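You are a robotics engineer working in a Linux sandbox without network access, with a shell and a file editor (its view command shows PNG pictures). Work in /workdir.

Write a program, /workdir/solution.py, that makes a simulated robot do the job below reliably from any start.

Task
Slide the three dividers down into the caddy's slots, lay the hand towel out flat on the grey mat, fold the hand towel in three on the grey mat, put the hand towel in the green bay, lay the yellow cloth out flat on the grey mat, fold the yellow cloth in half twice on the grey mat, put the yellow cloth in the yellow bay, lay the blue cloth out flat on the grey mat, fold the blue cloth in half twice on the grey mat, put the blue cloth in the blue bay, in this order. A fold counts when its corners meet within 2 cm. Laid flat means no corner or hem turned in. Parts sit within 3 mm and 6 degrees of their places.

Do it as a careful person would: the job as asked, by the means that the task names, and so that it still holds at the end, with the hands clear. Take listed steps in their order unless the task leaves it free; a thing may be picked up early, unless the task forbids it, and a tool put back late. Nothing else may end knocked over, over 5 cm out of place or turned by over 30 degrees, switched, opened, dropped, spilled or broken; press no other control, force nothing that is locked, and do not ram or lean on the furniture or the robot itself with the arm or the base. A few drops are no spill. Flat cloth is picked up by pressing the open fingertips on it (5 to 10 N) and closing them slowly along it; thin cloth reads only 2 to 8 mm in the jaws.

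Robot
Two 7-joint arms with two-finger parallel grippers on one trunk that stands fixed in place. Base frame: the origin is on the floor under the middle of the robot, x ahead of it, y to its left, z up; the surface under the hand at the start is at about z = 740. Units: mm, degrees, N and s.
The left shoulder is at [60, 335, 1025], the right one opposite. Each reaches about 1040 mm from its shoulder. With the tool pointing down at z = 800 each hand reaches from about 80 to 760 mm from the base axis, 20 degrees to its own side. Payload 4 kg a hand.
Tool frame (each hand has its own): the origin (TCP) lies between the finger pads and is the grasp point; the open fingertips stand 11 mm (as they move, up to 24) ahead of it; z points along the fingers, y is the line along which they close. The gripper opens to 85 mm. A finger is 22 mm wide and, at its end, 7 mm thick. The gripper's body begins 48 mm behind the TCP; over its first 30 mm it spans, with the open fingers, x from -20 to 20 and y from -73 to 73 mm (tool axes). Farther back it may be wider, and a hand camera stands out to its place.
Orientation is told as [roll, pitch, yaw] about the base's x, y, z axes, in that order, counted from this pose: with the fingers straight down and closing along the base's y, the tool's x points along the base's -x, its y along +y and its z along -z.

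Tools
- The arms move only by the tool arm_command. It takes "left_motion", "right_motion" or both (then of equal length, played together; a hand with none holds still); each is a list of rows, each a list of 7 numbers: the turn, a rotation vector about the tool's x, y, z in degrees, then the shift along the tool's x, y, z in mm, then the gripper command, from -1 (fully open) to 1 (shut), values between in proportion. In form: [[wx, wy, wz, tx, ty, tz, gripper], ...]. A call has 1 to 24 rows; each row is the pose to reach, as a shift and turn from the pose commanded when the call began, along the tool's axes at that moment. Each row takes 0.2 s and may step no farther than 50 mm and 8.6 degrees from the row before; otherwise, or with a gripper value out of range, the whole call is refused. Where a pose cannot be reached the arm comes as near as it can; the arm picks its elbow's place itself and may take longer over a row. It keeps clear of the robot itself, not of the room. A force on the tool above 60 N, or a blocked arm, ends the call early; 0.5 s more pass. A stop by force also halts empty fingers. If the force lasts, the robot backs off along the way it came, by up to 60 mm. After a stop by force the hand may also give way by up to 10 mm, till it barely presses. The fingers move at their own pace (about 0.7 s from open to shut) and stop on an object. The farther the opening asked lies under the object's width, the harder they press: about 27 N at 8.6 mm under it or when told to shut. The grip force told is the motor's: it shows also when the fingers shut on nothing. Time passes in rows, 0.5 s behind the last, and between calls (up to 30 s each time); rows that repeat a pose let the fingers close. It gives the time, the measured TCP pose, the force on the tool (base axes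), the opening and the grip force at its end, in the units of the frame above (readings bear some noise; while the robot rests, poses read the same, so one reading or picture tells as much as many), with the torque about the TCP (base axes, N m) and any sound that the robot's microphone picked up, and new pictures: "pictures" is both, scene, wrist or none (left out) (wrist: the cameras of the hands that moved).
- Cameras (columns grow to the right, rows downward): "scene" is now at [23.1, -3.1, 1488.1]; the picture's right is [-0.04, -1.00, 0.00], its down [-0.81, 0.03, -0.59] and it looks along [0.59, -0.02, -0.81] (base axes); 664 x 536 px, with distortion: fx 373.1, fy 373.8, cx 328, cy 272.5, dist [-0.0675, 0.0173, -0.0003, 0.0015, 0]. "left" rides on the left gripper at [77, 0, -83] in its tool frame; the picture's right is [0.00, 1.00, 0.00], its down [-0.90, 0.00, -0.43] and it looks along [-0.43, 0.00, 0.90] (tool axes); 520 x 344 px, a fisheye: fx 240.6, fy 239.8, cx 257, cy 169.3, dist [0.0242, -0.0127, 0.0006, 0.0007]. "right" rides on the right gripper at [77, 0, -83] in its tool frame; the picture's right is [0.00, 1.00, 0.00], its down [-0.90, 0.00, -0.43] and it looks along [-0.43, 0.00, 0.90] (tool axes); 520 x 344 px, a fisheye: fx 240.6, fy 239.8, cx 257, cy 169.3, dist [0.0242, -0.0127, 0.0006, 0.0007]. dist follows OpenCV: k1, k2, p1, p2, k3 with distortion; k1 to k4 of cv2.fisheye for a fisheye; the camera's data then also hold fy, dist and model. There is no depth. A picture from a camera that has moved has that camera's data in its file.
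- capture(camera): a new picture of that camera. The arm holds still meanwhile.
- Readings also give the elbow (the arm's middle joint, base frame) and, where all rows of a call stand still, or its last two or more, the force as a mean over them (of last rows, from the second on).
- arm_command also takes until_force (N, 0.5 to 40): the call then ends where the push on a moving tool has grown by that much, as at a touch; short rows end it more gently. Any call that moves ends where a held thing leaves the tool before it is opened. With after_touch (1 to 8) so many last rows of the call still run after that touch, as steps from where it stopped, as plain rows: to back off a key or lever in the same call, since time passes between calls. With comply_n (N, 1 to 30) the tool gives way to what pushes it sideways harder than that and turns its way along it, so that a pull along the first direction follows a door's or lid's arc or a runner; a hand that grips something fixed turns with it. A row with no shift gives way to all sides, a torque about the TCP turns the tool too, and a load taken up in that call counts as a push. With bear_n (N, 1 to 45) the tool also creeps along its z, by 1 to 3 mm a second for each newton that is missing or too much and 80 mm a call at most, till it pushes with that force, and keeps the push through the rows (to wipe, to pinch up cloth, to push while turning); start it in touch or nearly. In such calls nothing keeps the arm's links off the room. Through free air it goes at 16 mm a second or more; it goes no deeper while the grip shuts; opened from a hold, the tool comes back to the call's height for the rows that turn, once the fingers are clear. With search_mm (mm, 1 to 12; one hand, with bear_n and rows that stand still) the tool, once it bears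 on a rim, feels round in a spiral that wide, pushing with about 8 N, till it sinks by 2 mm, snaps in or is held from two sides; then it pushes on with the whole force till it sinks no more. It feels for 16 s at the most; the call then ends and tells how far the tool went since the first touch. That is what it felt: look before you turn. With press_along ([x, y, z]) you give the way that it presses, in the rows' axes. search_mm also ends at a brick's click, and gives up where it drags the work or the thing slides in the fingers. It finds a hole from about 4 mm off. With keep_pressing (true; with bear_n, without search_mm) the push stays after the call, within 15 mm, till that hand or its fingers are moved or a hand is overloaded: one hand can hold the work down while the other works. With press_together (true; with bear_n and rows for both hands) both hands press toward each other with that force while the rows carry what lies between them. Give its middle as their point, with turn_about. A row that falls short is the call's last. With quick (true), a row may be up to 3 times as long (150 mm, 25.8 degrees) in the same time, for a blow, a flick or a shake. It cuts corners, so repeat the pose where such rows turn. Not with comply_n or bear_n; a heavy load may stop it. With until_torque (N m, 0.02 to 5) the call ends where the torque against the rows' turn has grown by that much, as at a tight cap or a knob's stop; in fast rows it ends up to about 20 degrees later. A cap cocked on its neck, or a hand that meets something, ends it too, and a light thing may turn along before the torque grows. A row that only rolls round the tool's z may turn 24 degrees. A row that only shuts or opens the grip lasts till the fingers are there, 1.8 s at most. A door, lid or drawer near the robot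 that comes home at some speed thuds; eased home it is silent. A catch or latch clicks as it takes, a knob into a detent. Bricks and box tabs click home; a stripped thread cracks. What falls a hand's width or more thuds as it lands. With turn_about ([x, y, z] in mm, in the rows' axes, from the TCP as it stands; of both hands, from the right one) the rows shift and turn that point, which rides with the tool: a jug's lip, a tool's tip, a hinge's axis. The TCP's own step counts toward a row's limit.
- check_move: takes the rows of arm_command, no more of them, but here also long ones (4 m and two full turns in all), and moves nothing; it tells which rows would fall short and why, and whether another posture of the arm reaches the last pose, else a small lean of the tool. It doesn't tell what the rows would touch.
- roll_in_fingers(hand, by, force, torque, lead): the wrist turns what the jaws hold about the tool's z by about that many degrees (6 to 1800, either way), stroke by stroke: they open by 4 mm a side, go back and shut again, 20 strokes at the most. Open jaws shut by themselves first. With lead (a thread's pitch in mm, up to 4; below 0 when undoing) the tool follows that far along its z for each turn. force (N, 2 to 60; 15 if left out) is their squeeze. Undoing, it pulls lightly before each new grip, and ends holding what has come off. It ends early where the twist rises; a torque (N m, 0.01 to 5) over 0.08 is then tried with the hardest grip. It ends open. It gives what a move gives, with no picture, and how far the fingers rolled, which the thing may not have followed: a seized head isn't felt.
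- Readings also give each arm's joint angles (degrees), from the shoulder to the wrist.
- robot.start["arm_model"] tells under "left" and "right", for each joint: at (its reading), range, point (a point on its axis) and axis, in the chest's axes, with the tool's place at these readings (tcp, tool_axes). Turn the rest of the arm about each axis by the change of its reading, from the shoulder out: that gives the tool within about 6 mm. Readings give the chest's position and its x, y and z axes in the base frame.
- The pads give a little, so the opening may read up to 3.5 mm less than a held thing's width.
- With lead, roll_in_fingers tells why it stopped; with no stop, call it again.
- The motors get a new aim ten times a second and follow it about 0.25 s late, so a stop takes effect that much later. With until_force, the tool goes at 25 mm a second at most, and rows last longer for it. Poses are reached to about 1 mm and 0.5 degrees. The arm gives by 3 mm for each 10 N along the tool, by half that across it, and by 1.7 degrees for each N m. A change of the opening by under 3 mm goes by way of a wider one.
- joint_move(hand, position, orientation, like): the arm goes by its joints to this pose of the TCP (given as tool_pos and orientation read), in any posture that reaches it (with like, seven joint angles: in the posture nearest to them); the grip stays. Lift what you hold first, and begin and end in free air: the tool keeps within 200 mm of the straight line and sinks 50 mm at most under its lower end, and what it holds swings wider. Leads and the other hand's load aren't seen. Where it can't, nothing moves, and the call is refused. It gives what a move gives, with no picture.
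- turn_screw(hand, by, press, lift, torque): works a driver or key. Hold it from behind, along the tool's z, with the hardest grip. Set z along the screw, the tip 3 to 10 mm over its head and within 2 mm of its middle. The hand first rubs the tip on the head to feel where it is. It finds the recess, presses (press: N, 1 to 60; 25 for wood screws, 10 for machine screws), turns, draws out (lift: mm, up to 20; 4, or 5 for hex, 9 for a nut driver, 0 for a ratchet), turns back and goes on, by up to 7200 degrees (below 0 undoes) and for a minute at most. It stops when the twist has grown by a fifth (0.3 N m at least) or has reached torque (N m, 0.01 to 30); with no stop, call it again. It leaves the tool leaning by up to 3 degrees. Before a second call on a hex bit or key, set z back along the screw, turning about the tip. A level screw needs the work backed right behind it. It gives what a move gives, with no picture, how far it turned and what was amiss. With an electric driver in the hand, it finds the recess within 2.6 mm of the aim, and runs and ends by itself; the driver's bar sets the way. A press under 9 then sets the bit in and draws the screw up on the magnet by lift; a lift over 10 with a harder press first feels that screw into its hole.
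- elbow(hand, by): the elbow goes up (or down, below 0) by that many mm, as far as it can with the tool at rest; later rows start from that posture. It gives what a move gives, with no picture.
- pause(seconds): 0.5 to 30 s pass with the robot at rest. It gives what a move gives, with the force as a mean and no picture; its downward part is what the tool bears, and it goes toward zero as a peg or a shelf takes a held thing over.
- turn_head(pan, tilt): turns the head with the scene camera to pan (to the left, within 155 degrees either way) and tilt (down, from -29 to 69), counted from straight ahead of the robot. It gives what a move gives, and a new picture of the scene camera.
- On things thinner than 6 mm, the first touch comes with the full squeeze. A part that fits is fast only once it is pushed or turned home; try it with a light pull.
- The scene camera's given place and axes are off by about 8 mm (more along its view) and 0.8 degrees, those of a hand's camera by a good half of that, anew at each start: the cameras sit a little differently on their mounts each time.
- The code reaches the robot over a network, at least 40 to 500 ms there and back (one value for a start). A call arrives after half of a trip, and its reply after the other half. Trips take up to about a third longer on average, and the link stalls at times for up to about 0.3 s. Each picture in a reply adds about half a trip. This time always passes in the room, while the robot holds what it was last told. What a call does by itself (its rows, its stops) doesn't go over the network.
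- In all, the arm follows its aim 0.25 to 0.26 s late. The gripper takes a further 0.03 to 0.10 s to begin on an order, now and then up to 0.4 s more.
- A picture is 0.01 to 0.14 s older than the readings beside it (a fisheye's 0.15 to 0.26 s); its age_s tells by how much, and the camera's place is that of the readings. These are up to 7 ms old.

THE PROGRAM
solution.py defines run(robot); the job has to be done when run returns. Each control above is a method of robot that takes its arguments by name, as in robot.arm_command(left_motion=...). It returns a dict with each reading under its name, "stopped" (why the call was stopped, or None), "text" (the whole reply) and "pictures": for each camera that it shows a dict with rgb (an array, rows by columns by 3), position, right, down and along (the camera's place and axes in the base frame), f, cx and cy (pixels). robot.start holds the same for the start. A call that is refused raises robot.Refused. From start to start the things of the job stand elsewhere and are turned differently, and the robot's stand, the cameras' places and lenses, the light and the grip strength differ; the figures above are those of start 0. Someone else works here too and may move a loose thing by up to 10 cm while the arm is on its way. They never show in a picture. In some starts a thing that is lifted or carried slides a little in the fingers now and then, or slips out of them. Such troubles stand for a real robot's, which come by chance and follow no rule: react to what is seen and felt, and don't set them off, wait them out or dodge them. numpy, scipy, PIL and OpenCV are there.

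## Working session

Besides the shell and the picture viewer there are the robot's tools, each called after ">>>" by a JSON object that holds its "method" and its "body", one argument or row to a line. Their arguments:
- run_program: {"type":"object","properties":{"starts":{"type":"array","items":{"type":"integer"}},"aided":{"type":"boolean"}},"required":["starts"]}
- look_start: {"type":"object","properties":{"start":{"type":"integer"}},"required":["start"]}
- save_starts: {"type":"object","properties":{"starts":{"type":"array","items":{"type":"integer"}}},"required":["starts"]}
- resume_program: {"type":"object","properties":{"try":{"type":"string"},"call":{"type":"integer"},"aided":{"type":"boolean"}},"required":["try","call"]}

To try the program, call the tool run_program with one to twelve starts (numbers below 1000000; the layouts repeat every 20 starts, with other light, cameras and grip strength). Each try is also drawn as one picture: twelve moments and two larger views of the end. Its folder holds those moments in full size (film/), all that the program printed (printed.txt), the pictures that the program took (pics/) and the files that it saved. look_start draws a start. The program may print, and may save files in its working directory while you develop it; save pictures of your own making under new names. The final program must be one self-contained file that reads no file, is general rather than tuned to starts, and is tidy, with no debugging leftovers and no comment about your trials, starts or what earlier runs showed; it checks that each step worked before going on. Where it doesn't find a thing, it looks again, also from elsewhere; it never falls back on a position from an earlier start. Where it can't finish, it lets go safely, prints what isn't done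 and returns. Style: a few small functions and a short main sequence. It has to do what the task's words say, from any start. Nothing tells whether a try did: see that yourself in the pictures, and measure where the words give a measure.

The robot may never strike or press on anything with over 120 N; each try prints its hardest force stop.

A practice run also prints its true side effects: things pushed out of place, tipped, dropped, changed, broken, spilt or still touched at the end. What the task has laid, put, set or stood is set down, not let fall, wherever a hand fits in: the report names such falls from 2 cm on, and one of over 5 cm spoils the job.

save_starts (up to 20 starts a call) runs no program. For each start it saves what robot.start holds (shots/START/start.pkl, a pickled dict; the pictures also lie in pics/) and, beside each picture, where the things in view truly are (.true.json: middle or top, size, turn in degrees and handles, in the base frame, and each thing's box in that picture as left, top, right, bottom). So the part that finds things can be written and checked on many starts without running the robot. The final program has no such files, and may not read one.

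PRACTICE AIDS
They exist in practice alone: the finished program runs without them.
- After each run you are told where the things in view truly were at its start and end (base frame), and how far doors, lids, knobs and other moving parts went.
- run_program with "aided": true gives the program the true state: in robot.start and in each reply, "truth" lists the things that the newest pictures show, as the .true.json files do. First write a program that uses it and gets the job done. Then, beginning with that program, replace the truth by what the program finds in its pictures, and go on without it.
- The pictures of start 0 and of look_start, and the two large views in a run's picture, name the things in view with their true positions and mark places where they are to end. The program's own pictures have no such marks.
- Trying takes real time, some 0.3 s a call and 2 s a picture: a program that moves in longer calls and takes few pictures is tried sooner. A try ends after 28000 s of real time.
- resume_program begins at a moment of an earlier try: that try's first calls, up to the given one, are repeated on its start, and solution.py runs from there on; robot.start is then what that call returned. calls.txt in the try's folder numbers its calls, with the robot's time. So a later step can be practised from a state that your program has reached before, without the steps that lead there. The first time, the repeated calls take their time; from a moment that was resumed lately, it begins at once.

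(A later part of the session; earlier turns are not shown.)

```bash
cd /workdir && cat src/vision.py src/caddy.py src/sight.py
```

```text
# ---------------------------------------------------------------- pictures

AXES = ("right", "down", "along")


class View:
    """A picture with its camera; mount is the camera's error (turn in rad, shift in mm, camera axes)."""

    def __init__(self, picture, mount=np.zeros(6)):
        self.rgb = picture["rgb"]
        axes = np.column_stack([picture[k] for k in AXES])
        self.axes = axes @ Rotation.from_rotvec(mount[:3]).as_matrix()
        self.origin = np.asarray(picture["position"]) + axes @ mount[3:]
        self.focal = np.array([picture["f"], picture.get("fy", picture["f"])])
        self.centre = np.array([picture["cx"], picture["cy"]])
        self.dist = np.asarray(picture.get("dist", np.zeros(5)), float)
        self.fisheye = picture.get("model") == "fisheye"
        rows, columns = np.indices(self.rgb.shape[:2])
        aside, below = np.abs(columns - self.centre[0]), rows - self.centre[1]
        inside = (np.hypot(aside, below) < 250) & (below < np.where(aside < 62, 140, np.clip(aside - 80, 32, 85)))
        self.clear = np.float32(inside | (not self.fisheye))    # 0 where a hand's open fingers or the lens's rim show

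    def project(self, points):
        """Pixels of base-frame points; those behind the camera land far outside the picture."""
        q = (np.asarray(points, float) - self.origin) @ self.axes
        if self.fisheye:
            r = np.hypot(q[..., 0], q[..., 1]) + 1e-9
            a = np.arctan2(r, q[..., 2])
            bent = a * np.polyval([*self.dist[3::-1], 1], np.minimum(a, 1.4) ** 2)
            flat = q[..., :2] * (bent / r)[..., None]
        else:
            k1, k2, p1, p2, k3 = self.dist
            x, y = np.moveaxis(q[..., :2] / np.maximum(q[..., 2:], 1e-3), -1, 0)
            s = np.minimum(x * x + y * y, 3.0)
            gain = 1 + s * (k1 + s * (k2 + s * k3))
            flat = np.stack([x * gain + 2 * p1 * x * y + p2 * (s + 2 * x * x),
                             y * gain + 2 * p2 * x * y + p1 * (s + 2 * y * y)], -1)
        return np.clip(flat * self.focal + self.centre, -1e4, 1e4)

    def rays(self, pixels):
        flat = ((np.asarray(pixels, float) - self.centre) / self.focal).reshape(-1, 1, 2)
        undo = cv2.fisheye.undistortPoints if self.fisheye else cv2.undistortPoints
        flat = undo(flat, np.eye(3), self.dist).reshape(-1, 2)
        rays = np.column_stack([flat, np.ones(len(flat))]) @ self.axes.T
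        return (rays / np.linalg.norm(rays, axis=1, keepdims=True)).reshape(*np.shape(pixels)[:-1], 3)

    def on_level(self, pixels, z):
        rays = self.rays(pixels)
        return self.origin + rays * ((z - self.origin[2]) / rays[..., 2:])

    def sample(self, image, points, outside=0):
        """The values of image, a picture of this camera, at a grid of base-frame points."""
        pixels = self.project(points).astype(np.float32)
        return cv2.remap(image, pixels[..., 0], pixels[..., 1], cv2.INTER_LINEAR, borderValue=outside)


def tint(rgb, colour):
    """How strongly each pixel has this colour: 0 or less for grey, over 0.2 for a bay or a cloth."""
    r, g, b = np.moveaxis(rgb.astype(np.float32), -1, 0)
    lead = {"green": g - np.maximum(r, b), "blue": np.minimum(b - g, (b - r) / 2),
            "yellow": (np.minimum(r, g) - b - 1.5 * np.abs(r - g)) * 0.8}[colour]
    return lead / (np.maximum(np.maximum(r, g), b) + 8)


def hues(rgb):
    """Each pixel's red and blue against its green, which light and shade leave as they are."""
    logs = np.log(rgb + np.float32(4))
    return logs[..., ::2] - logs[..., 1:2]


def lightness(rgb):
    """Brightness, in which the bays' colours count about as light as the mat."""
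    return (rgb * np.float32([1.3, 1.15, 1.0])).max(-1) + 1


def darkness(light, cell):
    """By what share each point of a picture with cells so large is darker than what lies round it."""
    return 1 - light / ndimage.grey_closing(light, int(48 / cell))


def matches(image, points, pattern, reach, yaws):
    """At each of a grid of points: how well pattern (weights over its own plane) fits the image, and at which yaw."""
    cell = points[1, 0, 0] - points[0, 0, 0]
    rim = np.round(np.asarray(reach) / cell).astype(int)
    padded = cv2.copyMakeBorder(image.astype(np.float32), rim[0], rim[0], rim[1], rim[1], cv2.BORDER_CONSTANT)
    around = grid(-rim * cell, rim * cell, cell)
    scores, turns = np.full(points.shape[:2], -np.inf), np.zeros(points.shape[:2])
    for yaw in yaws:
        weights = pattern(local([0, 0, yaw], around)).astype(np.float32)
        score = cv2.matchTemplate(padded, weights, cv2.TM_CCORR) / weights.clip(0).sum()
        turns[score > scores] = yaw
        scores = np.maximum(scores, score)
    return scores, turns


def peak(points, scores, turns):
    spot = np.unravel_index(scores.argmax(), scores.shape)
    return np.array([*points[spot], turns[spot]]), scores[spot]


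def lookup(image, points, spots):
    """The values at spots of an image that lies over a grid of points."""
    index = (np.asarray(spots) - points[0, 0]) / (points[1, 0, 0] - points[0, 0, 0])
    return ndimage.map_coordinates(image, np.moveaxis(index, -1, 0), np.float32, order=1, mode="nearest")


def fit_box(image, points, pose, half, give=(0, 0)):
    """Refines the pose of a box that is 1 in the image; a half size may change where give is 1.

    Returns the pose, the half sizes and the contrast across the outline.
    """
    def contrast(x):
        border = outline * (half + give * x[3:])
        inner, outer = (lookup(smooth, points, placed(x[:3], border + k * normals)) for k in (-1.3 * cell, 1.3 * cell))
        return np.mean(inner - outer)

    long, short = np.linspace(-0.94, 0.94, 24), np.linspace(-0.6, 0.6, 8)
    outline = np.array([(u, k) for k in (-1, 1) for u in long] + [(k, v) for k in (-1, 1) for v in short])
    normals = np.trunc(outline)
    smooth, cell = ndimage.gaussian_filter(image, 0.9), points[1, 0, 0] - points[0, 0, 0]
    x = np.array([*pose, 0, 0])
    for step in (3.0, 1.0):
        simplex = x + step * np.vstack([np.zeros(5), np.diag([1, 1, 0.6, 1, 1])])
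        x = minimize(lambda x: -contrast(x), x, method="Nelder-Mead", options={"initial_simplex": simplex}).x
    return x[:3], half + give * x[3:], contrast(x)


# ---------------------------------------------------------------- the caddy

# In the caddy's own frame: each bay's middle and half sizes, and the middles of the slots.
BAYS = {"green": ((89.0, 0.0), (74.0, 177.0)), "yellow": ((-76.0, -90.0), (87.0, 87.0)),
        "blue": ((-76.0, 90.0), (87.0, 87.0))}
SLOTS = ((13.0, -91.0), (-77.6, 0.0), (13.0, 91.0))
CADDY_HALF = np.array([167.0, 181.0])
POST = np.array([13.0, 0.0])
FLOOR, RIM = 4.0, 34.0              # heights over the mat
# Views for calibration: the camera's place (outward from the shoulder, aside, up) and the wrist's turn.
SURVEY_VIEWS = ((-150, 0, 210, 45), (-50, -140, 170, 100), (0, 0, 230, 150), (90, 0, 190, 200), (-50, 140, 170, 270))
TABLE = grid((100, -800), (1100, 800), 5.0)


def rough_caddy(view, z):
    """The caddy's pose from the pattern of its bays, and the share of that pattern that is seen."""
    top = view.sample(view.rgb, at_height(TABLE, z))
    return peak(TABLE, *matches(np.dstack([tint(top, colour) > 0.17 for colour in BAYS]), TABLE,
                                lambda p: np.dstack([(np.abs(p - mid) < half).all(-1) for mid, half in BAYS.values()]),
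                                (250, 250), range(-180, 180, 4)))


def bay_edges(view, pose, z, span):
    """The bays' edges in a picture: points in the caddy's frame, their outward normals, the pixels where they show."""
    found = []
    eye, steps, light = local(pose, view.origin), np.linspace(-span, span, 41), view.rgb.max(2)
    for colour, (mid, half) in BAYS.items():
        strength = tint(view.rgb, colour)
        for axis, sign in ((0, 1), (0, -1), (1, 1), (1, -1)):
            normal = np.eye(2)[axis] * sign
            along = np.arange(14 - half[1 - axis], half[1 - axis] - 13, 8.0)
            points = mid + normal * half[axis] + np.outer(along, np.eye(2)[1 - axis])
            if CADDY_HALF[axis] - 8 < points[0] @ normal < eye @ normal:
                continue
            points, facing = points[length(points - POST) > 25], (points[0] - eye) @ normal > 25
            lines = at_height(placed(pose, points[:, None] + steps[:, None] * normal), z)
            for point, line, row, lit in zip(points, view.project(lines), view.sample(strength, lines, np.nan),
                                             view.sample(light, lines)):
                dim, coloured = lit.min() < 0.55 * lit[0], row[:5].mean() > 0.17
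                row = row * lit if dim else row
                level = row[:5].mean()
                if coloured and np.isfinite(row).all() and row[-3:].min() < level / 3 < row[0] / 2 and (facing or not dim):
                    k = np.argmax(row < level / 2)
                    share = (row[k - 1] - level / 2) / (row[k - 1] - row[k])
                    found.append((point, normal, line[k - 1] + share * (line[k] - line[k - 1])))
    return [np.array(column) for column in zip(*found)]


def fit_caddy(pictures, pose, z, mount, calibrate=False, spans=(22, 8, 4), doubt=6.0):
    """The caddy's pose from one camera's pictures, with that camera's mount; the pose is None if they don't fit."""
    def unpack(x):
        return x[:3], x[4:] if calibrate else mount

    def misfit(x):
        pose, mount = unpack(x)
        errors = [mount / ([0.02] * 3 + [12.0] * 3), [x[3] + 0.4], (pose - start) * [1, 1, 3] / doubt]
        for picture, (points, normals, pixels) in edges:
            view = View(picture, mount)
            seen = view.on_level(pixels, z)
            gaps = ((local(pose, seen) - points) * normals).sum(1)
            errors.append(gaps * view.focal[0] / length(seen - view.origin) - x[3])
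        return np.concatenate(errors)

    start, x = pose, np.concatenate([pose, [0.0], mount if calibrate else []])
    for span in spans:
        edges = [(p, bay_edges(View(p, unpack(x)[1]), x[:3], z, span)) for p in pictures]
        edges = [(picture, found) for picture, found in edges if found]
        fit = least_squares(misfit, x, loss="soft_l1", f_scale=0.4, x_scale="jac", max_nfev=25)
        x = fit.x
    near = np.abs(fit.fun[10:]) < 0.8
    sound = edges and near.mean() > 0.5 and np.abs(np.vstack([found[1] for _, found in edges]))[near].sum(0).min() >= 6
    return unpack(x) if sound else (None, mount)


def bare_mat(view, z, caddy):
    """Which points of TABLE show nothing but the mat, which is the plain grey surface round the caddy."""
    top = cv2.GaussianBlur(view.sample(view.rgb, at_height(TABLE, z)).astype(np.float32), (0, 0), 0.7)
    hue, beyond = hues(top), (np.abs(local(caddy, TABLE)) - CADDY_HALF).max(-1)
    plain = (ndimage.gaussian_gradient_magnitude(np.log(top[..., 1] + 4), 0.7) < 0.035) & (beyond > 0)
    near = plain & (beyond > 30) & (beyond < 250) & (length(hue) < 0.25) & (top.max(-1) > 70)
    return largest(plain & (length(hue - np.median(hue[near], axis=0)) < 0.08))


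def largest(mask):
    labels, count = ndimage.label(mask)
    return labels == np.bincount(labels[mask]).argmax() if count else mask


class Room:
    """What is known of the workplace."""

    def __init__(self, rig):
        self.rig = rig
        self.mat = 740.0
        self.caddy = None
        self.sure = False           # whether a hand's camera has confirmed the caddy's pose
        self.free = None            # where on TABLE the mat shows
        self.blocked = np.zeros(TABLE.shape[:2], bool)      # where the cloth in hand has no room
        self.gaps = None            # how far each point of TABLE is from a blocked one
        self.filled = []            # the slots that have their dividers
        self.chance = np.random.default_rng(0)      # varies the choice of holds, so that a bad one is not tried for ever

    def park(self, *hands):
        """Lifts the hands clear, and only then opens them and takes them out of the head camera's way."""
        rig = self.rig
        for hand in hands:
            for _ in range(3):
                now = rig.pose(hand)
                if length(now[:3] - PARK[hand][:3]) < 10:
                    break
                clear = shifted(now, dz=max(self.mat + 150 - now[2], 0))
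                if now[2] < self.mat + 140 and rig.move({hand: clear}):
                    continue
                if rig.opening[hand] < OPEN:
                    rig.grip([hand], OPEN, rows=1)
                rig.swing(hand, PARK[hand])

    def reach(self, poses, opening=None):
        """Takes the hands through free air to these poses; a hand that has none gets out of the other's way."""
        rig, goals = self.rig, {**PARK, **poses}
        if "right" not in poses and goals["left"][1] > 60:
            goals["right"] = STANDBY
        for attempt in range(3):
            low = [hand for hand in HANDS if rig.pose(hand)[2] < self.mat + 90]
            if low:
                rig.move({hand: shifted(rig.pose(hand), dz=self.mat + 110 - rig.pose(hand)[2]) for hand in low})
            paths, depth = rig.route(goals)
            if depth > 8 and attempt == 0:
                self.park(*[hand for hand in HANDS if not rig.holds(hand)])
            elif depth > 12:
                raise Trouble("the arms are in each other's way")
            elif not rig.move(paths, 245, opening, rest=1):
                return rig.settle(*HANDS)
            elif "left the tool" not in rig.last["stopped"]:
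                break
        raise Trouble("a hand was stopped on its way")

    def find_caddy(self):
        """Finds the caddy with the head's camera, turning the head if need be."""
        for view in self.rig.head_views():
            pose, share = rough_caddy(view, self.mat + FLOOR)
            if share > 0.45:
                self.caddy = pose
                return
        raise Trouble("the caddy is not to be seen")

    def sight_caddy(self, hand):
        """Corrects the caddy's pose by a picture from a hand's camera, and gives that view."""
        picture = self.rig.picture(hand)
        pose, mount = fit_caddy([picture], self.caddy, self.mat + FLOOR, self.rig.mounts[hand])
        self.sure = pose is not None
        if not self.sure:
            raise Trouble("the caddy is not where it was")
        self.caddy = pose
        return View(picture, mount)

    def map_mat(self, view, hidden=False):
        """Notes where the mat is free, its faint printed lines included. What lies under a cloth is as it was."""
        bare = bare_mat(view, self.mat, self.caddy)
        self.free = bare | ~ndimage.binary_opening(~bare, np.ones((3, 3)), border_value=1)
        self.blocked = np.where(hidden, self.blocked, ~self.free) | (np.abs(local(self.caddy, TABLE)) < CADDY_HALF + 3).all(-1)
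        self.gaps = 5 * ndimage.distance_transform_edt(~self.blocked)

    def intrusions(self, cover):
        """How deep each of these balls lies in the mat or in what stands on it."""
        over = cover[:, 2] - self.mat
        return cover[:, 3] - np.minimum(over, np.hypot(lookup(self.gaps, TABLE, cover[:, :2]), (over - RIM - 4).clip(0)))

    def on_mat(self, points, margin=0):
        """Which points lie within the outline of the free mat and the caddy, or a margin beyond it."""
        known = self.free | (np.abs(local(self.caddy, TABLE)) < CADDY_HALF).all(-1)
        hull = cv2.fillConvexPoly(np.zeros(known.shape, np.float32), cv2.convexHull(cv2.findNonZero(np.uint8(known))), 1)
        return lookup(np.float32(5 * ndimage.distance_transform_edt(hull == 0) <= margin), TABLE, points) > 0.5

    def free_spot(self, half, wish):
        """The middle, nearest to wish, of an upright box of free mat; where there is none, of the freest box."""
        size = 2 * np.round(np.asarray(half) / 5).astype(int) + 1
        taken = ndimage.uniform_filter(np.float32(self.blocked), size, mode="constant", cval=1) * size.prod()
        cost = 20 * np.maximum(taken - 2, 0) + length(TABLE - wish)
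        return TABLE[np.unravel_index(cost.argmin(), cost.shape)]

    def feel_floor(self, hand):
        """Learns the mat's height by touching the floor of the green bay."""
        spot = placed(self.caddy, BAYS["green"][0])
        above = np.array([*spot, self.mat + 70, 0, 0, bearing(spot - SHOULDER[hand][:2]) + SIDE[hand] * 70])
        self.rig.travel({hand: above}, self.mat + 130, opening=0)
        if not self.rig.move({hand: shifted(above, dz=-80)}, speed=20, until_force=3):
            raise Trouble("the caddy's floor was not felt")
        self.mat = self.rig.pose(hand)[2] + 0.3 * self.rig.force(hand)[2] - TIP - FLOOR
        self.rig.move({hand: above}, opening=OPEN)

    def calibrate(self, hand):
        """Learns how a hand's camera sits on its mount from several views of the caddy."""
        rig, pictures = self.rig, []
        away = bearing(self.caddy[:2] - SHOULDER[hand][:2])
        for out, aside, height, turn in SURVEY_VIEWS:
            eye = at_height(placed([*self.caddy[:2], away], (out, aside * SIDE[hand])), self.mat + height)
            rig.move({hand: rig.viewpoint(hand, eye, away + SIDE[hand] * turn)}, opening=OPEN, rest=1)
            pictures.append(rig.picture(hand))
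        pose, rig.mounts[hand] = fit_caddy(pictures, self.caddy, self.mat + FLOOR, rig.mounts[hand], True, (30, 12, 6, 4))
        self.sure = pose is not None
        if self.sure:
            self.caddy = pose
        return self.sure

    def survey(self):
        """Finds the caddy and the mat's height, and calibrates the hands' cameras on the caddy."""
        self.park(*HANDS)
        self.find_caddy()
        self.map_mat(self.rig.look("scene"))
        self.feel_floor("right")
        for hand in ("right", "left"):
            for _ in range(3):
                done = self.calibrate(hand)
                self.park(hand)
                if done:
                    break
                self.find_caddy()
            else:
                raise Trouble(f"the {hand} camera could not be calibrated")
        self.calibrate_head()

    def calibrate_head(self):
        rig = self.rig
        rig.mounts["scene"] = fit_caddy([rig.picture("scene")], self.caddy, self.mat + FLOOR, np.zeros(6), True, (30, 12, 6), 0.05)[1]


# ---------------------------------------------------------------- seeing cloth

SIZES = {"green": np.array([346.0, 246.0]), "yellow": np.array([245.0, 245.0]), "blue": np.array([245.0, 245.0])}
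HUES = {"green": (-0.475, -0.38), "yellow": (0.215, -0.87), "blue": (-0.415, 0.43)}     # against the mat's
Corner = namedtuple("Corner", "tip at score")


class Outline:
    """A cloth's outline on the mat, counter-clockwise in steps of 1 mm, with the shading inside it."""

    def __init__(self, mask, points, top):
        self.mask, self.grid = mask, points
        self.shade = ndimage.gaussian_filter(np.log(top[..., 1] + 4.0), 1.0)
        cell = points[1, 0, 0] - points[0, 0, 0]
        self.depth = cell * ndimage.distance_transform_edt(mask)
        rim = max(cv2.findContours(np.uint8(mask), cv2.RETR_EXTERNAL, cv2.CHAIN_APPROX_NONE)[0], key=len)[:, 0, ::-1]
        rim = ndimage.gaussian_filter1d(points[0, 0] + cell * rim, 1.2, axis=0, mode="wrap")
        rim = np.vstack([rim, rim[:1]])
        rim = rim if cv2.contourArea(np.float32(rim), True) > 0 else rim[::-1]
        run = np.concatenate([[0], length(np.diff(rim, axis=0)).cumsum()])
        self.rim = np.column_stack([np.interp(np.arange(run[-1]), run, column) for column in rim.T])
        self.area = mask.sum() * cell ** 2
        self.middle = points[mask].mean(0)

    def stretch(self, first, last):
        return self.rim.take(range(first, last + 1) if first < last else range(first, last - 1, -1), 0, mode="wrap")

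    def nearest(self, point):
        return self.rim[length(self.rim - point).argmin()]

    def edge(self, at):
        """A point of the outline and the way that is outward there."""
        piece = self.stretch(at - 10, at + 10)
        return piece[10], bearing(piece[-1] - piece[0]) - 90

    def bow(self, first, last):
        """How far a stretch of the outline strays from a straight line."""
        piece = self.stretch(first, last)
        return np.abs(local([*piece[0], bearing(piece[-1] - piece[0])], piece)[:, 1]).max()

    def corners(self):
        """The outline's tips, those first that look most like the cloth's own corners."""
        ahead, behind = np.roll(self.rim, -18, 0) - self.rim, self.rim - np.roll(self.rim, 18, 0)
        turns = wrap(bearing(ahead.T) - bearing(behind.T))
        tips = np.flatnonzero((turns == ndimage.maximum_filter1d(turns, 31, mode="wrap")) & (turns > min(35, turns.max() - 1)))
        return sorted((Corner(self.rim[at], at, self.cornerness(at)) for at in tips), key=lambda corner: -corner.score)

    def cornerness(self, at):
        """A cloth's own corner is sharp, square, straight-edged and evenly lit; a fold's is seldom all of that."""
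        arms = [self.stretch(at + 5 * k, at + 34 * k) for k in (-1, 1)]
        ways = [unit(arm[15:].mean(0) - arm[:15].mean(0)) for arm in arms]
        normals = np.array([(-way[1], way[0]) for way in ways])
        bent = max(np.std(arm @ normal) for arm, normal in zip(arms, normals))
        tip = np.linalg.lstsq(normals, [arm.mean(0) @ normal for arm, normal in zip(arms, normals)], rcond=None)[0]
        blunt = length(self.stretch(at - 10, at + 10) - tip).min()
        angle = np.degrees(np.arccos(np.clip(ways[0] @ ways[1], -1, 1)))
        near = self.shade[(self.depth > 4) & (length(self.grid - self.rim[at]) < 55)]
        uneven = np.ptp(np.percentile(near, (2, 98))) if near.size else 1.0
        shape = np.exp(-((angle - 90) / 16) ** 2 - (bent / 0.9) ** 2 - (max(blunt - 2, 0) / 2.5) ** 2)
        return shape * (0.4 + 0.6 * np.exp(-(uneven / 0.17) ** 2))

    def figure(self, way):
        """The corners of the four-sided figure that fits best: rear left, rear right, front right, front left along way."""
        middle, _, turn = cv2.minAreaRect(np.float32(self.rim))
        lines = []
        for outward in way + wrap(turn - way, 90) + np.array([90, 180, 270, 0]):
            out, along = local([*middle, outward], self.rim).T
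            side = (out / out.max() > np.abs(along) / along.max()) & (np.abs(along) < 0.88 * along.max())
            slope, offset = np.polyfit(along[side], out[side], 1) if side.sum() > 9 else (0, out.max())
            normal = placed([0, 0, outward], (1, -slope))
            lines.append([*normal, -offset - normal @ middle])
        crossings = np.cross(lines, np.roll(lines, -1, 0))
        return crossings[:, :2] / crossings[:, 2:]

    def sides(self):
        """The lengths of the figure's sides, along y and along x in turn."""
        figure = self.figure(90)
        return length(figure - np.roll(figure, 1, 0))

    def misfit(self):
        """How far the outline and the figure's border lie apart at the most."""
        figure = self.figure(90)
        border = np.linspace(figure, np.roll(figure, 1, 0), 120).reshape(-1, 1, 2)
        gaps = length(border - self.rim)
        return max(gaps.min(0).max(), gaps.min(1).max())


def likeness(room, view, colour):
    """For each pixel: 0 if it has the mat's hue, 1 if it has this cloth's, under a half for all else."""
    hue, table = hues(view.rgb), at_height(TABLE, room.mat)
    mat = np.median(view.sample(hue, table)[room.free & (view.sample(view.clear, table) > 0.9)], axis=0)
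    along, across = np.moveaxis(local([*mat, bearing(HUES[colour])], hue) / length(HUES[colour]), -1, 0)
    return np.float32(along - 1.5 * np.maximum(np.abs(across) - 0.15, 0)) * view.clear


def trace(room, view, colour, points, rise=3.0):
    """The outline of the cloth of this colour, outside the caddy, on a grid of points so high over the mat; or None."""
    level = at_height(points, room.mat + rise)
    like = view.sample(likeness(room, view, colour), level)
    outside = (np.abs(local(room.caddy, points)) > CADDY_HALF + 4).any(-1) & room.on_mat(points, 60)
    core = largest(ndimage.binary_opening((like > 0.7) & outside, iterations=2))
    mask = ndimage.binary_fill_holes(largest((like > 0.48) & ndimage.binary_dilation(core, iterations=5) & outside))
    if mask.mean() * np.ptp(points, axis=(0, 1)).prod() > 2500:
        return Outline(mask, points, view.sample(view.rgb, level))


def spot_cloth(room, colour):
    """A cloth's outline as the head's camera sees it, with the hands out of the way."""
    room.reach(PARK, OPEN)
    for view in room.rig.head_views():
        outline = trace(room, view, colour, TABLE)
        if outline:
            room.map_mat(view, ndimage.binary_dilation(outline.mask, iterations=5))
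            return outline
    raise Trouble(f"the {colour} cloth is not to be seen")


def hover(room, rim, margin):
    """Takes the nearer hand's camera to where it sees all within a margin of these points from above. Gives the hand."""
    rig = room.rig
    hand = min(HANDS, key=lambda h: length(rim.mean(0) - SHOULDER[h][:2]))
    poses = []
    for yaw, pitch in product(range(0, 360, 15), (0, 10, 20)):
        low, high = np.percentile(local([0, 0, yaw], rim), (0, 100), axis=0)
        middle, half = placed([0, 0, yaw], (low + high) / 2), (high - low) / 2 + margin
        poses.append(rig.overlook(hand, at_height(middle, room.mat), max(2.25 * half[0], 1.3 * half[1], 320), yaw, pitch, 9))
    room.reach({hand: min(poses, key=lambda p: 10 * strain(hand, p) + p[2] + 2 * abs(p[4] - 10)
                          + 0.5 * abs(wind(hand, p) - 200) + 0.3 * abs(wind(hand, p) - wind(hand, rig.pose(hand))))}, OPEN)
    return hand


def view_cloth(room, colour, rim=None):
    """A cloth's outline as a hand's camera sees it; rim is where it should be, if that is known."""
    for margin in (30, 50, 70, 90):
        rim = spot_cloth(room, colour).rim if rim is None else rim
        view, points = room.rig.look(hover(room, rim, margin)), grid(rim.min(0) - 130, rim.max(0) + 130, 1.0)
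        outline = trace(room, view, colour, points)
        rim = outline and outline.rim
        if outline and not outline.mask[[0, -1]].any() and not outline.mask[:, [0, -1]].any():
            if view.sample(cv2.erode(view.clear, np.ones((7, 7)), borderValue=0), at_height(rim, room.mat + 3)[None]).min() > 0.5:
                layers = min(SIZES[colour].prod() / outline.area, 4)
                return trace(room, view, colour, points, 3 * layers) or outline
    raise Trouble(f"the {colour} cloth is not to be seen whole")


def view_bay(room, colour):
    """A view from above into a bay, which also corrects the caddy's pose."""
    if not room.sure:
        room.reach(PARK, OPEN)
        room.find_caddy()
    middle, half = BAYS[colour]
    return room.sight_caddy(hover(room, box(placed(room.caddy, middle), room.caddy[2], *np.multiply(half, 2)), 40))
```

```bash
cd /workdir && cat src/dividers.py src/dev.py
```

```text
# ---------------------------------------------------------------- the dividers

PLATE = np.array([86.0, 15.0])      # half the length and half the height of a divider
PLATE_GRASP = 24.0                  # the TCP's height over a held divider's middle
LEAN = 15.0                         # the hand leans along a divider by so much, which gives its camera a view of the caddy
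PLATE_CARRY = 60.0                  # the height of a carried divider's lower edge over the mat
HANDY = np.array([420.0, 120.0])    # both hands work easily about here


def easiest(hand, poses):
    return min(poses, key=lambda pose: strain(hand, pose) + 0.01 * abs(wind(hand, pose) - 170))


def slot_frame(caddy, slot):
    """A slot's pose, with its yaw pointing at the post."""
    return np.array([*placed(caddy, slot[:2]), caddy[2] + bearing(POST - slot[:2])])


def bar_plainness(light, points, pose, breadth):
    """By what share a bar is darker than what lies beside it, all along, and than what lies beyond both its ends."""
    def at(u, v):
        return lookup(light, points, placed(pose, np.stack(np.broadcast_arrays(u, v), -1)))

    along, ends = np.linspace(-76, 76, 20), np.array([-1.0, 1.0])
    beside = np.minimum(at(along, breadth / 2 + 4), at(along, -breadth / 2 - 4))
    return min(np.percentile(1 - at(along, 0) / beside, 30), 1.3 * (1 - np.median(at(along, 0)) / at(94 * ends, 0)).min())


def dark_bars(room, view, points, height, breadths):
    """Dark bars as long as a divider, as (pose, breadth, plainness); the caddy's walls and filled slots are left out."""
    def bar(p, breadth):
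        u, v = np.moveaxis(np.abs(p), -1, 0)
        inside, beside = (u < 86) & (v < breadth / 2), (u < 100) & (v < breadth / 2 + 8)
        return inside - (beside & ~inside) * 0.8 * inside.sum() / (beside & ~inside).sum()

    usable = view.clear.copy()
    rim = CADDY_HALF * np.array([(1, 1), (1, -1), (-1, -1), (-1, 1), (1, 1)])
    for ends in [*zip(rim, rim[1:]), *[(POST, 2 * np.array(slot) - POST) for slot in room.filled]]:
        for spot in placed(room.caddy, np.linspace(*ends, 40)):
            post = [at_height(spot + (u, v), room.mat + z) for u in (-7, 7) for v in (-7, 7) for z in (0, RIM + 2)]
            cv2.fillConvexPoly(usable, cv2.convexHull(np.int32(view.project(post))), 0)
    level, cell = at_height(points, room.mat + height), points[1, 0, 0] - points[0, 0, 0]
    light = view.sample(lightness(view.rgb), level, 1)
    dark = np.clip((darkness(light, cell) - 0.22) / 0.3, 0, 1) * view.sample(usable, level) * room.on_mat(points)
    found = [matches(dark, points, lambda p: bar(p, breadth), (104, 104), range(0, 180, 3)) for breadth in breadths]
    bars = []
    for _ in range(8):
        (pose, score), breadth = max(zip((peak(points, *maps) for maps in found), breadths), key=lambda f: f[0][1])
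        if score < 0.2:
            break
        for scores, turns in found:
            scores[(np.abs(local(pose, points)) < (130, 22)).all(-1) & (np.abs(wrap(turns - pose[2], 180)) < 20)] = 0
        pose, half, _ = fit_box(dark, points, pose, np.array([86.5, breadth / 2]), give=(0, 1))
        bars.append((pose, 2 * abs(half[1]), bar_plainness(light, points, pose, 2 * abs(half[1]))))
    return sorted(bars, key=lambda bar: -bar[2])


def look_at_bar(room, hand, guess):
    """Looks straight down on a divider near guess. Gives its pose and its breadth, or None.

    A fallen one comes first, unless a standing one leaves no room for the fingers.
    """
    def aside(bar):
        return abs(local(bar[0], view.origin)[1])

    def stands(bar):
        return bar[1] < 11 + 0.14 * aside(bar)

    def rank(bar):
        hemmed = any(stands(near) and (np.abs(local(bar[0], near[0])) < (120, 60)).all() for near in bars)
        return aside(bar) + (0 if stands(bar) else 200 if hemmed else -200)

    rig = room.rig
    for _ in range(4):
        poses = [rig.overlook(hand, at_height(guess, room.mat + 20), 250, yaw, pitch)
                 for yaw in (guess[2], guess[2] + 180) for pitch in (0, 10)]
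        rig.travel({hand: easiest(hand, poses)}, room.mat + 110, opening=OPEN, rest=1)
        view = rig.look(hand)
        points = grid(guess[:2] - 150, guess[:2] + 150, 1.5)
        bars = [bar for bar in dark_bars(room, view, points, RIM - 2, (5, 14)) if bar[1] < 20 and bar[2] > 0.19]
        bars += [bar for bar in dark_bars(room, view, points, 8, (28,)) if 20 < bar[1] < 38 and bar[2] > 0.3]
        if not bars:
            return None
        pose, breadth, _ = min(bars, key=rank)
        if (np.abs(local(pose, guess)) < (25, 10)).all():
            return pose, breadth
        guess = pose
    return None


def find_divider(room, hints):
    """A divider that is not home yet: the hand to take it with, its pose and its breadth seen from above."""
    view = room.rig.look("scene")
    room.map_mat(view)
    guesses = [bar[0] for bar in dark_bars(room, view, grid((200, -500), (950, 700), 2.5), 17, (12, 26))[:3]]
    for guess in hints + guesses + [np.array([*placed(room.caddy, mid), room.caddy[2] + 90]) for mid, _ in BAYS.values()]:
        hand = min(HANDS, key=lambda h: length(guess[:2] - SHOULDER[h][:2]))
        room.park(other(hand))
        found = look_at_bar(room, hand, guess)
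        if found:
            return hand, *found
    raise Trouble("no divider is to be seen")


def holding_pose(hand, pose, z, lean):
    """A hand's pose for an upright divider with its middle at pose and z, leaning along it toward the shoulder."""
    yaws = (pose[2], pose[2] + 180)
    return easiest(hand, [np.array([*(pose[:2] + 0.4 * lean * heading(yaw)), z + PLATE_GRASP, 0, lean, yaw]) for yaw in yaws])


def holds_divider(rig, hand):
    return rig.holds(hand) and 1.5 < rig.width(hand) < 6


def holds_edges(rig, hand):
    return rig.holds(hand) and 25 < rig.width(hand) < 33


def clamp_bar(room, hand, pose, along):
    """Straddles a fallen divider so far along it, feels for what it lies on and shuts; anything else is let go again."""
    rig = room.rig
    above = easiest(hand, [np.array([*placed(pose, (along, 0)), room.mat + 85, 0, 0, yaw]) for yaw in (pose[2], pose[2] + 180)])
    rig.move({hand: above}, opening=46)
    rig.move({hand: shifted(above, dz=-72)}, speed=25, until_force=3)
    rig.grip([hand], 0, rows=8, bear_n=2)
    if not holds_divider(rig, hand) and not holds_edges(rig, hand):
        rig.grip([hand], 46)
    rig.move({hand: shifted(rig.pose(hand), dz=42)}, speed=60)


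def pull_bar(room, hand, pose):
    """Takes a standing divider by its faces and draws it up; anything else is let go again."""
    rig, hold = room.rig, holding_pose(hand, pose, room.mat + FLOOR + PLATE[1], LEAN)
    rig.move({hand: shifted(hold, dz=28)}, opening=26)
    if not rig.move({hand: hold}, speed=25, until_force=5):
        rig.grip([hand], 0, rows=4)
    if not holds_divider(rig, hand):
        rig.grip([hand], 26)
    rig.move({hand: shifted(rig.pose(hand), dz=42)}, speed=100)


def lay_bar(room, hand, spot):
    """Lays a divider that is held by its edges flat on the free mat, along x."""
    rig = room.rig
    above = easiest(hand, [np.array([*spot, room.mat + 60, 0, 0, yaw]) for yaw in (0, 180)])
    if not rig.travel({hand: above}, room.mat + 85, speed=150):
        rig.move({hand: shifted(above, dz=-45)}, speed=25, until_force=3)
    rig.grip([hand], 46)
    rig.move({hand: shifted(rig.pose(hand), dz=60)})


def hand_over(room, pose):
    """The left hand lifts a divider that lies flat along x by its edges, and the right one takes it by its faces."""
    rig = room.rig
    pose = np.array([*pose[:2], wrap(pose[2], 180)])
    clamp_bar(room, "left", pose, 50)
    if not holds_edges(rig, "left"):
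        raise Trouble("the fallen divider was missed")
    slant = np.sqrt(0.5)
    middle = at_height(pose[:2], room.mat + 60)
    giver = np.array([*middle + (50, 20.5 * slant, 20.5 * slant), 45, 0, 180])
    taker = np.array([*middle + (-10, -PLATE_GRASP * slant, PLATE_GRASP * slant), 45, 0, 0])
    ready = shifted(taker, dy=-35, dz=35)
    if rig.move({"left": giver}, speed=100):
        raise Trouble("the fallen divider slipped")
    rig.travel({"right": shifted(ready, dy=-50, dz=50)}, room.mat + 140, opening=30)
    rig.move({"right": [ready, taker]}, speed=60)
    rig.grip(["right"], 0, rows=5)
    rig.grip(["left"], 48)
    rig.move({"left": shifted(giver, dy=70, dz=70)}, speed=100)
    room.park("left")
    rig.move({"right": np.array([*middle[:2], room.mat + PLATE_CARRY + 40, 0, 0, 0])}, speed=100)


def take_divider(room, hints):
    """Takes a divider upright, from its holder or from where it fell. Gives the hand."""
    rig = room.rig
    for along in (0, 35, -35, 0):
        room.park(*HANDS)
        if not room.sure:
            room.find_caddy()
        hand, pose, breadth = find_divider(room, hints)
        spot = room.free_spot((125, 70), HANDY)
        if hand == "left" and breadth > 26 and abs(wrap(pose[2], 180)) < 15 and length(pose[:2] - spot) < 160:
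            hand_over(room, pose)
            return "right"
        if breadth < 10:
            pull_bar(room, hand, pose)
        else:
            clamp_bar(room, hand, pose, along)
        if holds_divider(rig, hand):
            return hand
        if holds_edges(rig, hand):
            lay_bar(room, hand, spot)
            hints = []
    raise Trouble("a divider could not be taken up")


def plate_in_plane(view, frame, z):
    """A divider in the upright plane through frame: how far along it, how high and at what slope, and how plainly."""
    def rim(p):
        beyond = (np.abs(p) - PLATE).max(-1) - 0.5
        return np.where(np.abs(beyond) < 5, -np.sign(beyond), 0)

    points = grid((-160, -50), (160, 50), 1.0)
    light = view.sample(lightness(view.rgb), at_height(placed(frame, points * [1, 0]), z + points[..., 1]), 1)
    dark = np.clip((darkness(light, 1.0) - 0.1) / 0.45, 0, 1)
    rough, _ = peak(points, *matches(dark, points, rim, (95, 60), range(-24, 25, 2)))
    pose, _, contrast = fit_box(dark, points, rough, PLATE + 0.7)
    return pose + [0, z, 0], contrast


def side_views(room, hand, frame, height):
    """Poses from which a hand's camera sees the faces of a divider that stands at frame."""
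    return [room.rig.overlook(hand, at_height(placed([*frame[:2], yaw], (0, side * 175)), room.mat + height), 215, yaw)
            for yaw in (frame[2], frame[2] + 180) for side in (-1, 1)]


def carry_divider(room, hand, frame):
    rig = room.rig
    hover = holding_pose(hand, frame, room.mat + PLATE_CARRY + PLATE[1], LEAN * (rig.pose(hand)[4] > LEAN / 2))
    if not holds_divider(rig, hand) or rig.travel({hand: hover}, hover[2], speed=160, rest=1) or not holds_divider(rig, hand):
        raise Trouble("the divider is not in the fingers")


def inspect_grasp(room, hand):
    """Shows the held divider to the other hand. Gives the TCP's place in its frame and the pitch that levels it."""
    rig, watcher = room.rig, other(hand)
    carry_divider(room, hand, np.array([*room.free_spot((125, 70), HANDY), 0]))
    now = rig.pose(hand)
    frame = now[[0, 1, 5]]
    poses = [pose for pose in side_views(room, watcher, frame, PLATE_CARRY - 15) if (pose[1] - now[1]) * SIDE[watcher] > 0]
    rig.travel({watcher: easiest(watcher, poses)}, room.mat + 130, opening=OPEN, rest=1)
    seen, contrast = plate_in_plane(rig.look(watcher), frame, now[2] - PLATE_GRASP)
    room.park(watcher)
    if contrast < 0.3:
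        raise Trouble("the divider is not seen in the hand")
    return local(seen, (0, now[2])), now[4] + seen[2]


def push_in(room, hand, slot, grasp, overshoot):
    """Tips one end of the held divider into its slot, slides it up to the post, levels it and pushes it home."""
    def carrying(along, z, slope):
        """The hand's pose that has the divider's middle so far toward the post, at z, with that end sloping up."""
        ahead, up = placed([0, z, facing * slope], grasp[0])
        spot = placed(frame, (along + facing * ahead, 0))
        return np.array([*spot, up, 0, grasp[1] - facing * slope, frame[2] + 90 - 90 * facing])

    rig = room.rig
    carry_divider(room, hand, slot_frame(room.caddy, slot))
    room.sight_caddy(hand)
    frame = slot_frame(room.caddy, slot)
    facing = np.sign(heading(rig.pose(hand)[5]) @ heading(frame[2]))
    home, rim = room.mat + FLOOR + PLATE[1], room.mat + RIM + PLATE[1]
    rig.move({hand: carrying(-3, rim + 9, -3)}, speed=60)
    stopped = rig.move({hand: [carrying(-3, rim - 0.5, -3), carrying(overshoot, rim - 0.5, -3),
                               carrying(overshoot, rim - 4, 0), carrying(0, rim - 8, 0)]}, speed=14, rest=2)
    if not stopped and rig.force(hand)[2] < 6:
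        rig.move({hand: carrying(0, home - 5, 0)}, speed=20, until_force=12)
        if rig.pose(hand)[2] < carrying(0, home + 4, 0)[2]:
            rig.grip([hand], 24)
    rig.move({hand: shifted(rig.pose(hand), dz=50)}, speed=60, rest=1)
    if rig.opening[hand] == 0:
        raise Trouble("the divider did not go in")


def seated(room, hand, slot):
    """Whether a hand's camera shows a divider level and at the bottom of this slot."""
    frame, home = slot_frame(room.caddy, slot), room.mat + FLOOR + PLATE[1]
    pose = min(side_views(room, hand, frame, FLOOR + PLATE[1]),
               key=lambda p: 10 * strain(hand, p) + length(p[:2] - room.caddy[:2]) + abs(wrap(p[5] - room.rig.pose(hand)[5])))
    room.rig.travel({hand: pose}, room.mat + 110, opening=OPEN, rest=1)
    view = room.sight_caddy(hand)
    (_, z, slope), contrast = plate_in_plane(view, slot_frame(room.caddy, slot), home)
    return contrast > 0.22 and abs(z - home) < 3.5 and abs(slope) < 1.6


def fit_divider(room, slot):
    """Puts a divider into a slot; one that may have stuck there or slipped on the way is looked for first."""
    hand, hints = "left", []
    for overshoot in (1.0, 2.0, 0.0, 1.0, 3.0, -1.0) * 2:
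        try:
            if not holds_divider(room.rig, hand):
                hand = take_divider(room, hints)
            grasp = inspect_grasp(room, hand)
            if not room.sure:
                room.find_caddy()
            hints = [slot_frame(room.caddy, slot)]
            push_in(room, hand, slot, grasp, overshoot)
            if seated(room, hand, slot):
                return room.filled.append(slot)
        except Trouble as trouble:
            print("Trying again:", trouble)
            if room.rig.opening[hand] == 0:
                hints = [room.rig.pose(hand)[[0, 1, 5]], *hints]
    raise Trouble("a slot is still empty")


# ---- development only
import pickle, time, sys, os, builtins, traceback
np.set_printoptions(suppress=True, precision=1, linewidth=220)
_log = open("log.txt", "w"); _t0 = time.time(); _n = [0]; _clock = [0.0]
_fails = [0]; MAX_FAILS = [1000]
def print(*a, **k):
    if a and a[0] == "Trying again:":
        _fails[0] += 1
        if _fails[0] > MAX_FAILS[0]:
            builtins.print("GIVING UP", *a, file=_log, flush=True); raise SystemError("dev: too many troubles")
    builtins.print("[%d %.0fs r%.0f]" % (_n[0], _clock[0], time.time() - _t0), *a, file=_log, flush=True)
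class Spy:
    def __init__(self, robot):
        self._r = robot; self.start = robot.start; self.Refused = robot.Refused; self.truth = robot.start.get("truth"); self.calls = open("spy.txt", "w")
    def __getattr__(self, name):
        f = getattr(self._r, name)
        def call(**k):
            _n[0] += 1
            r = f(**k)
            _clock[0] = r.get("clock", _clock[0])
            if r.get("truth"): self.truth = r["truth"]
            if name == "capture":
                return r
            if name != "check_move":
                builtins.print(_n[0], name, {a: (len(b) if "motion" in a else b) for a, b in k.items()}, r.get("clock"), *[(r[h + "_tool_pos"], r[h + "_orientation"], r[h + "_contact_force"], r[h + "_width"], r[h + "_grasp_force"], r[h + "_joint angles"]) for h in HANDS if h + "_motion" in k or k.get("hand") == h], r["stopped"], file=self.calls, flush=True)
                odd = [l for l in r["text"].split("\n") if not l.startswith(("left", "right", "clock", "chest", "head", "stopped in row", "stops so far", "hardest press"))]
                if odd: print("TEXT", odd)
                if r["stopped"] and "as much as was asked" not in r["stopped"]: print("STOP", r["stopped"])
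            return r
        return call
os.makedirs("v", exist_ok=True)
_pic = Rig.picture
def _picture(self, camera):
    p = _pic(self, camera)
    pickle.dump((camera, p, self.mounts[camera], {k: v for k, v in self.last.items() if k not in ("pictures", "text", "arm_model")}, dict(self.opening)), open("v/%04d.pkl" % _n[0], "wb"))
    return p
Rig.picture = _picture
def save_state(room, tag):
    d = {k: v for k, v in room.__dict__.items() if k != "rig"}
    pickle.dump((d, room.rig.mounts, room.rig.seats, dict(room.rig.opening)), open("state_%s.pkl" % tag, "wb"))
    print("STATE", tag)
def load_state(robot, path):
    d, mounts, seats, opening = pickle.load(open(path, "rb"))
    rig = Rig.__new__(Rig); rig.robot = robot; rig.last = robot.start; rig.mounts, rig.seats, rig.opening = mounts, seats, opening
    rig.arms = {hand: Arm(robot.start['arm_model'][hand], robot.start['chest position']) for hand in HANDS}
    room = Room(rig); room.__dict__.update(d)
    if "left_tool_pos" not in rig.last:
        rig.last = robot.pause(seconds=0.5)
    return room
START = int(os.getcwd().split("start")[-1].split("_")[0]) if "start" in os.getcwd() else 0
os.makedirs("o", exist_ok=True)
def draw(outline, tag, marks=()):
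    v, pts = outline.view, grid(outline.middle - 220, outline.middle + 219, 1.0)
    im = np.ascontiguousarray(v.sample(v.rgb, at_height(pts, 744))[::-1, ::-1, ::-1])
    px = lambda p: tuple(int(x) for x in (pts[-1, -1] - p)[::-1])
    for c in outline.corners():
        if c.score > 0.05:
            cv2.putText(im, "%d" % (100 * c.score), px(c.tip + 24 * unit(c.tip - outline.middle) + (-6, 12)), 0, 0.7, (0, 0, 0), 2)
    for m in marks:
        cv2.circle(im, px(np.asarray(m)[:2]), 10, (255, 0, 255), 1)
    cv2.putText(im, "%d:%d" % (START, _n[0]), (5, 25), 0, 0.9, (255, 255, 255), 2)
    cv2.putText(im, tag, (5, 430), 0, 0.85, (0, 0, 255), 2)
    cv2.imwrite("o/%04d.png" % _n[0], im)
LAST = [None]; TAG = [""]
_trace = trace
def trace(room, view, *a):
    o = _trace(room, view, *a)
    if o: o.view = view; LAST[0] = o
    return o
_pinch = pinch
def pinch(room, aims, jaw, force=10):
    if LAST[0]: draw(LAST[0], TAG[0], aims.values())
    try:
        _pinch(room, aims, jaw, force)
    finally:
        print("PINCH", TAG[0], {h: (a[[0, 1, 3, 5]].round().tolist(), room.rig.width(h)) for h, a in aims.items()})
_clash = Rig.clash
def _c(self, goals):
    d = _clash(self, goals)
    if d > -5: print("CLASH", round(d), {h: (np.round(self.pose(h)).tolist(), np.round(g[-1]).tolist()) for h, g in goals.items()})
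    return d
Rig.clash = _c
_route = Rig.route
def _r(self, goals):
    paths, d = _route(self, goals)
    if d > 3: print("ROUTE", round(d), [np.round(self.pose(h)).tolist() for h in HANDS], {h: np.round(g).tolist() for h, g in goals.items()})
    return paths, d
Rig.route = _r
def logged(name):
    f = globals()[name]
    def g(*a, **k):
        r = f(*a, **k); print(name, r); return r
    globals()[name] = g
for _name in ("plate_in_plane", "look_at_bar", "seated"): logged(_name)
def run(robot):
    try:
        dev(Spy(robot))
    except Exception:
        print("dev stop" if "dev: too" in traceback.format_exc() else traceback.format_exc()[-700:]); builtins.print(traceback.format_exc()[-80:])
```

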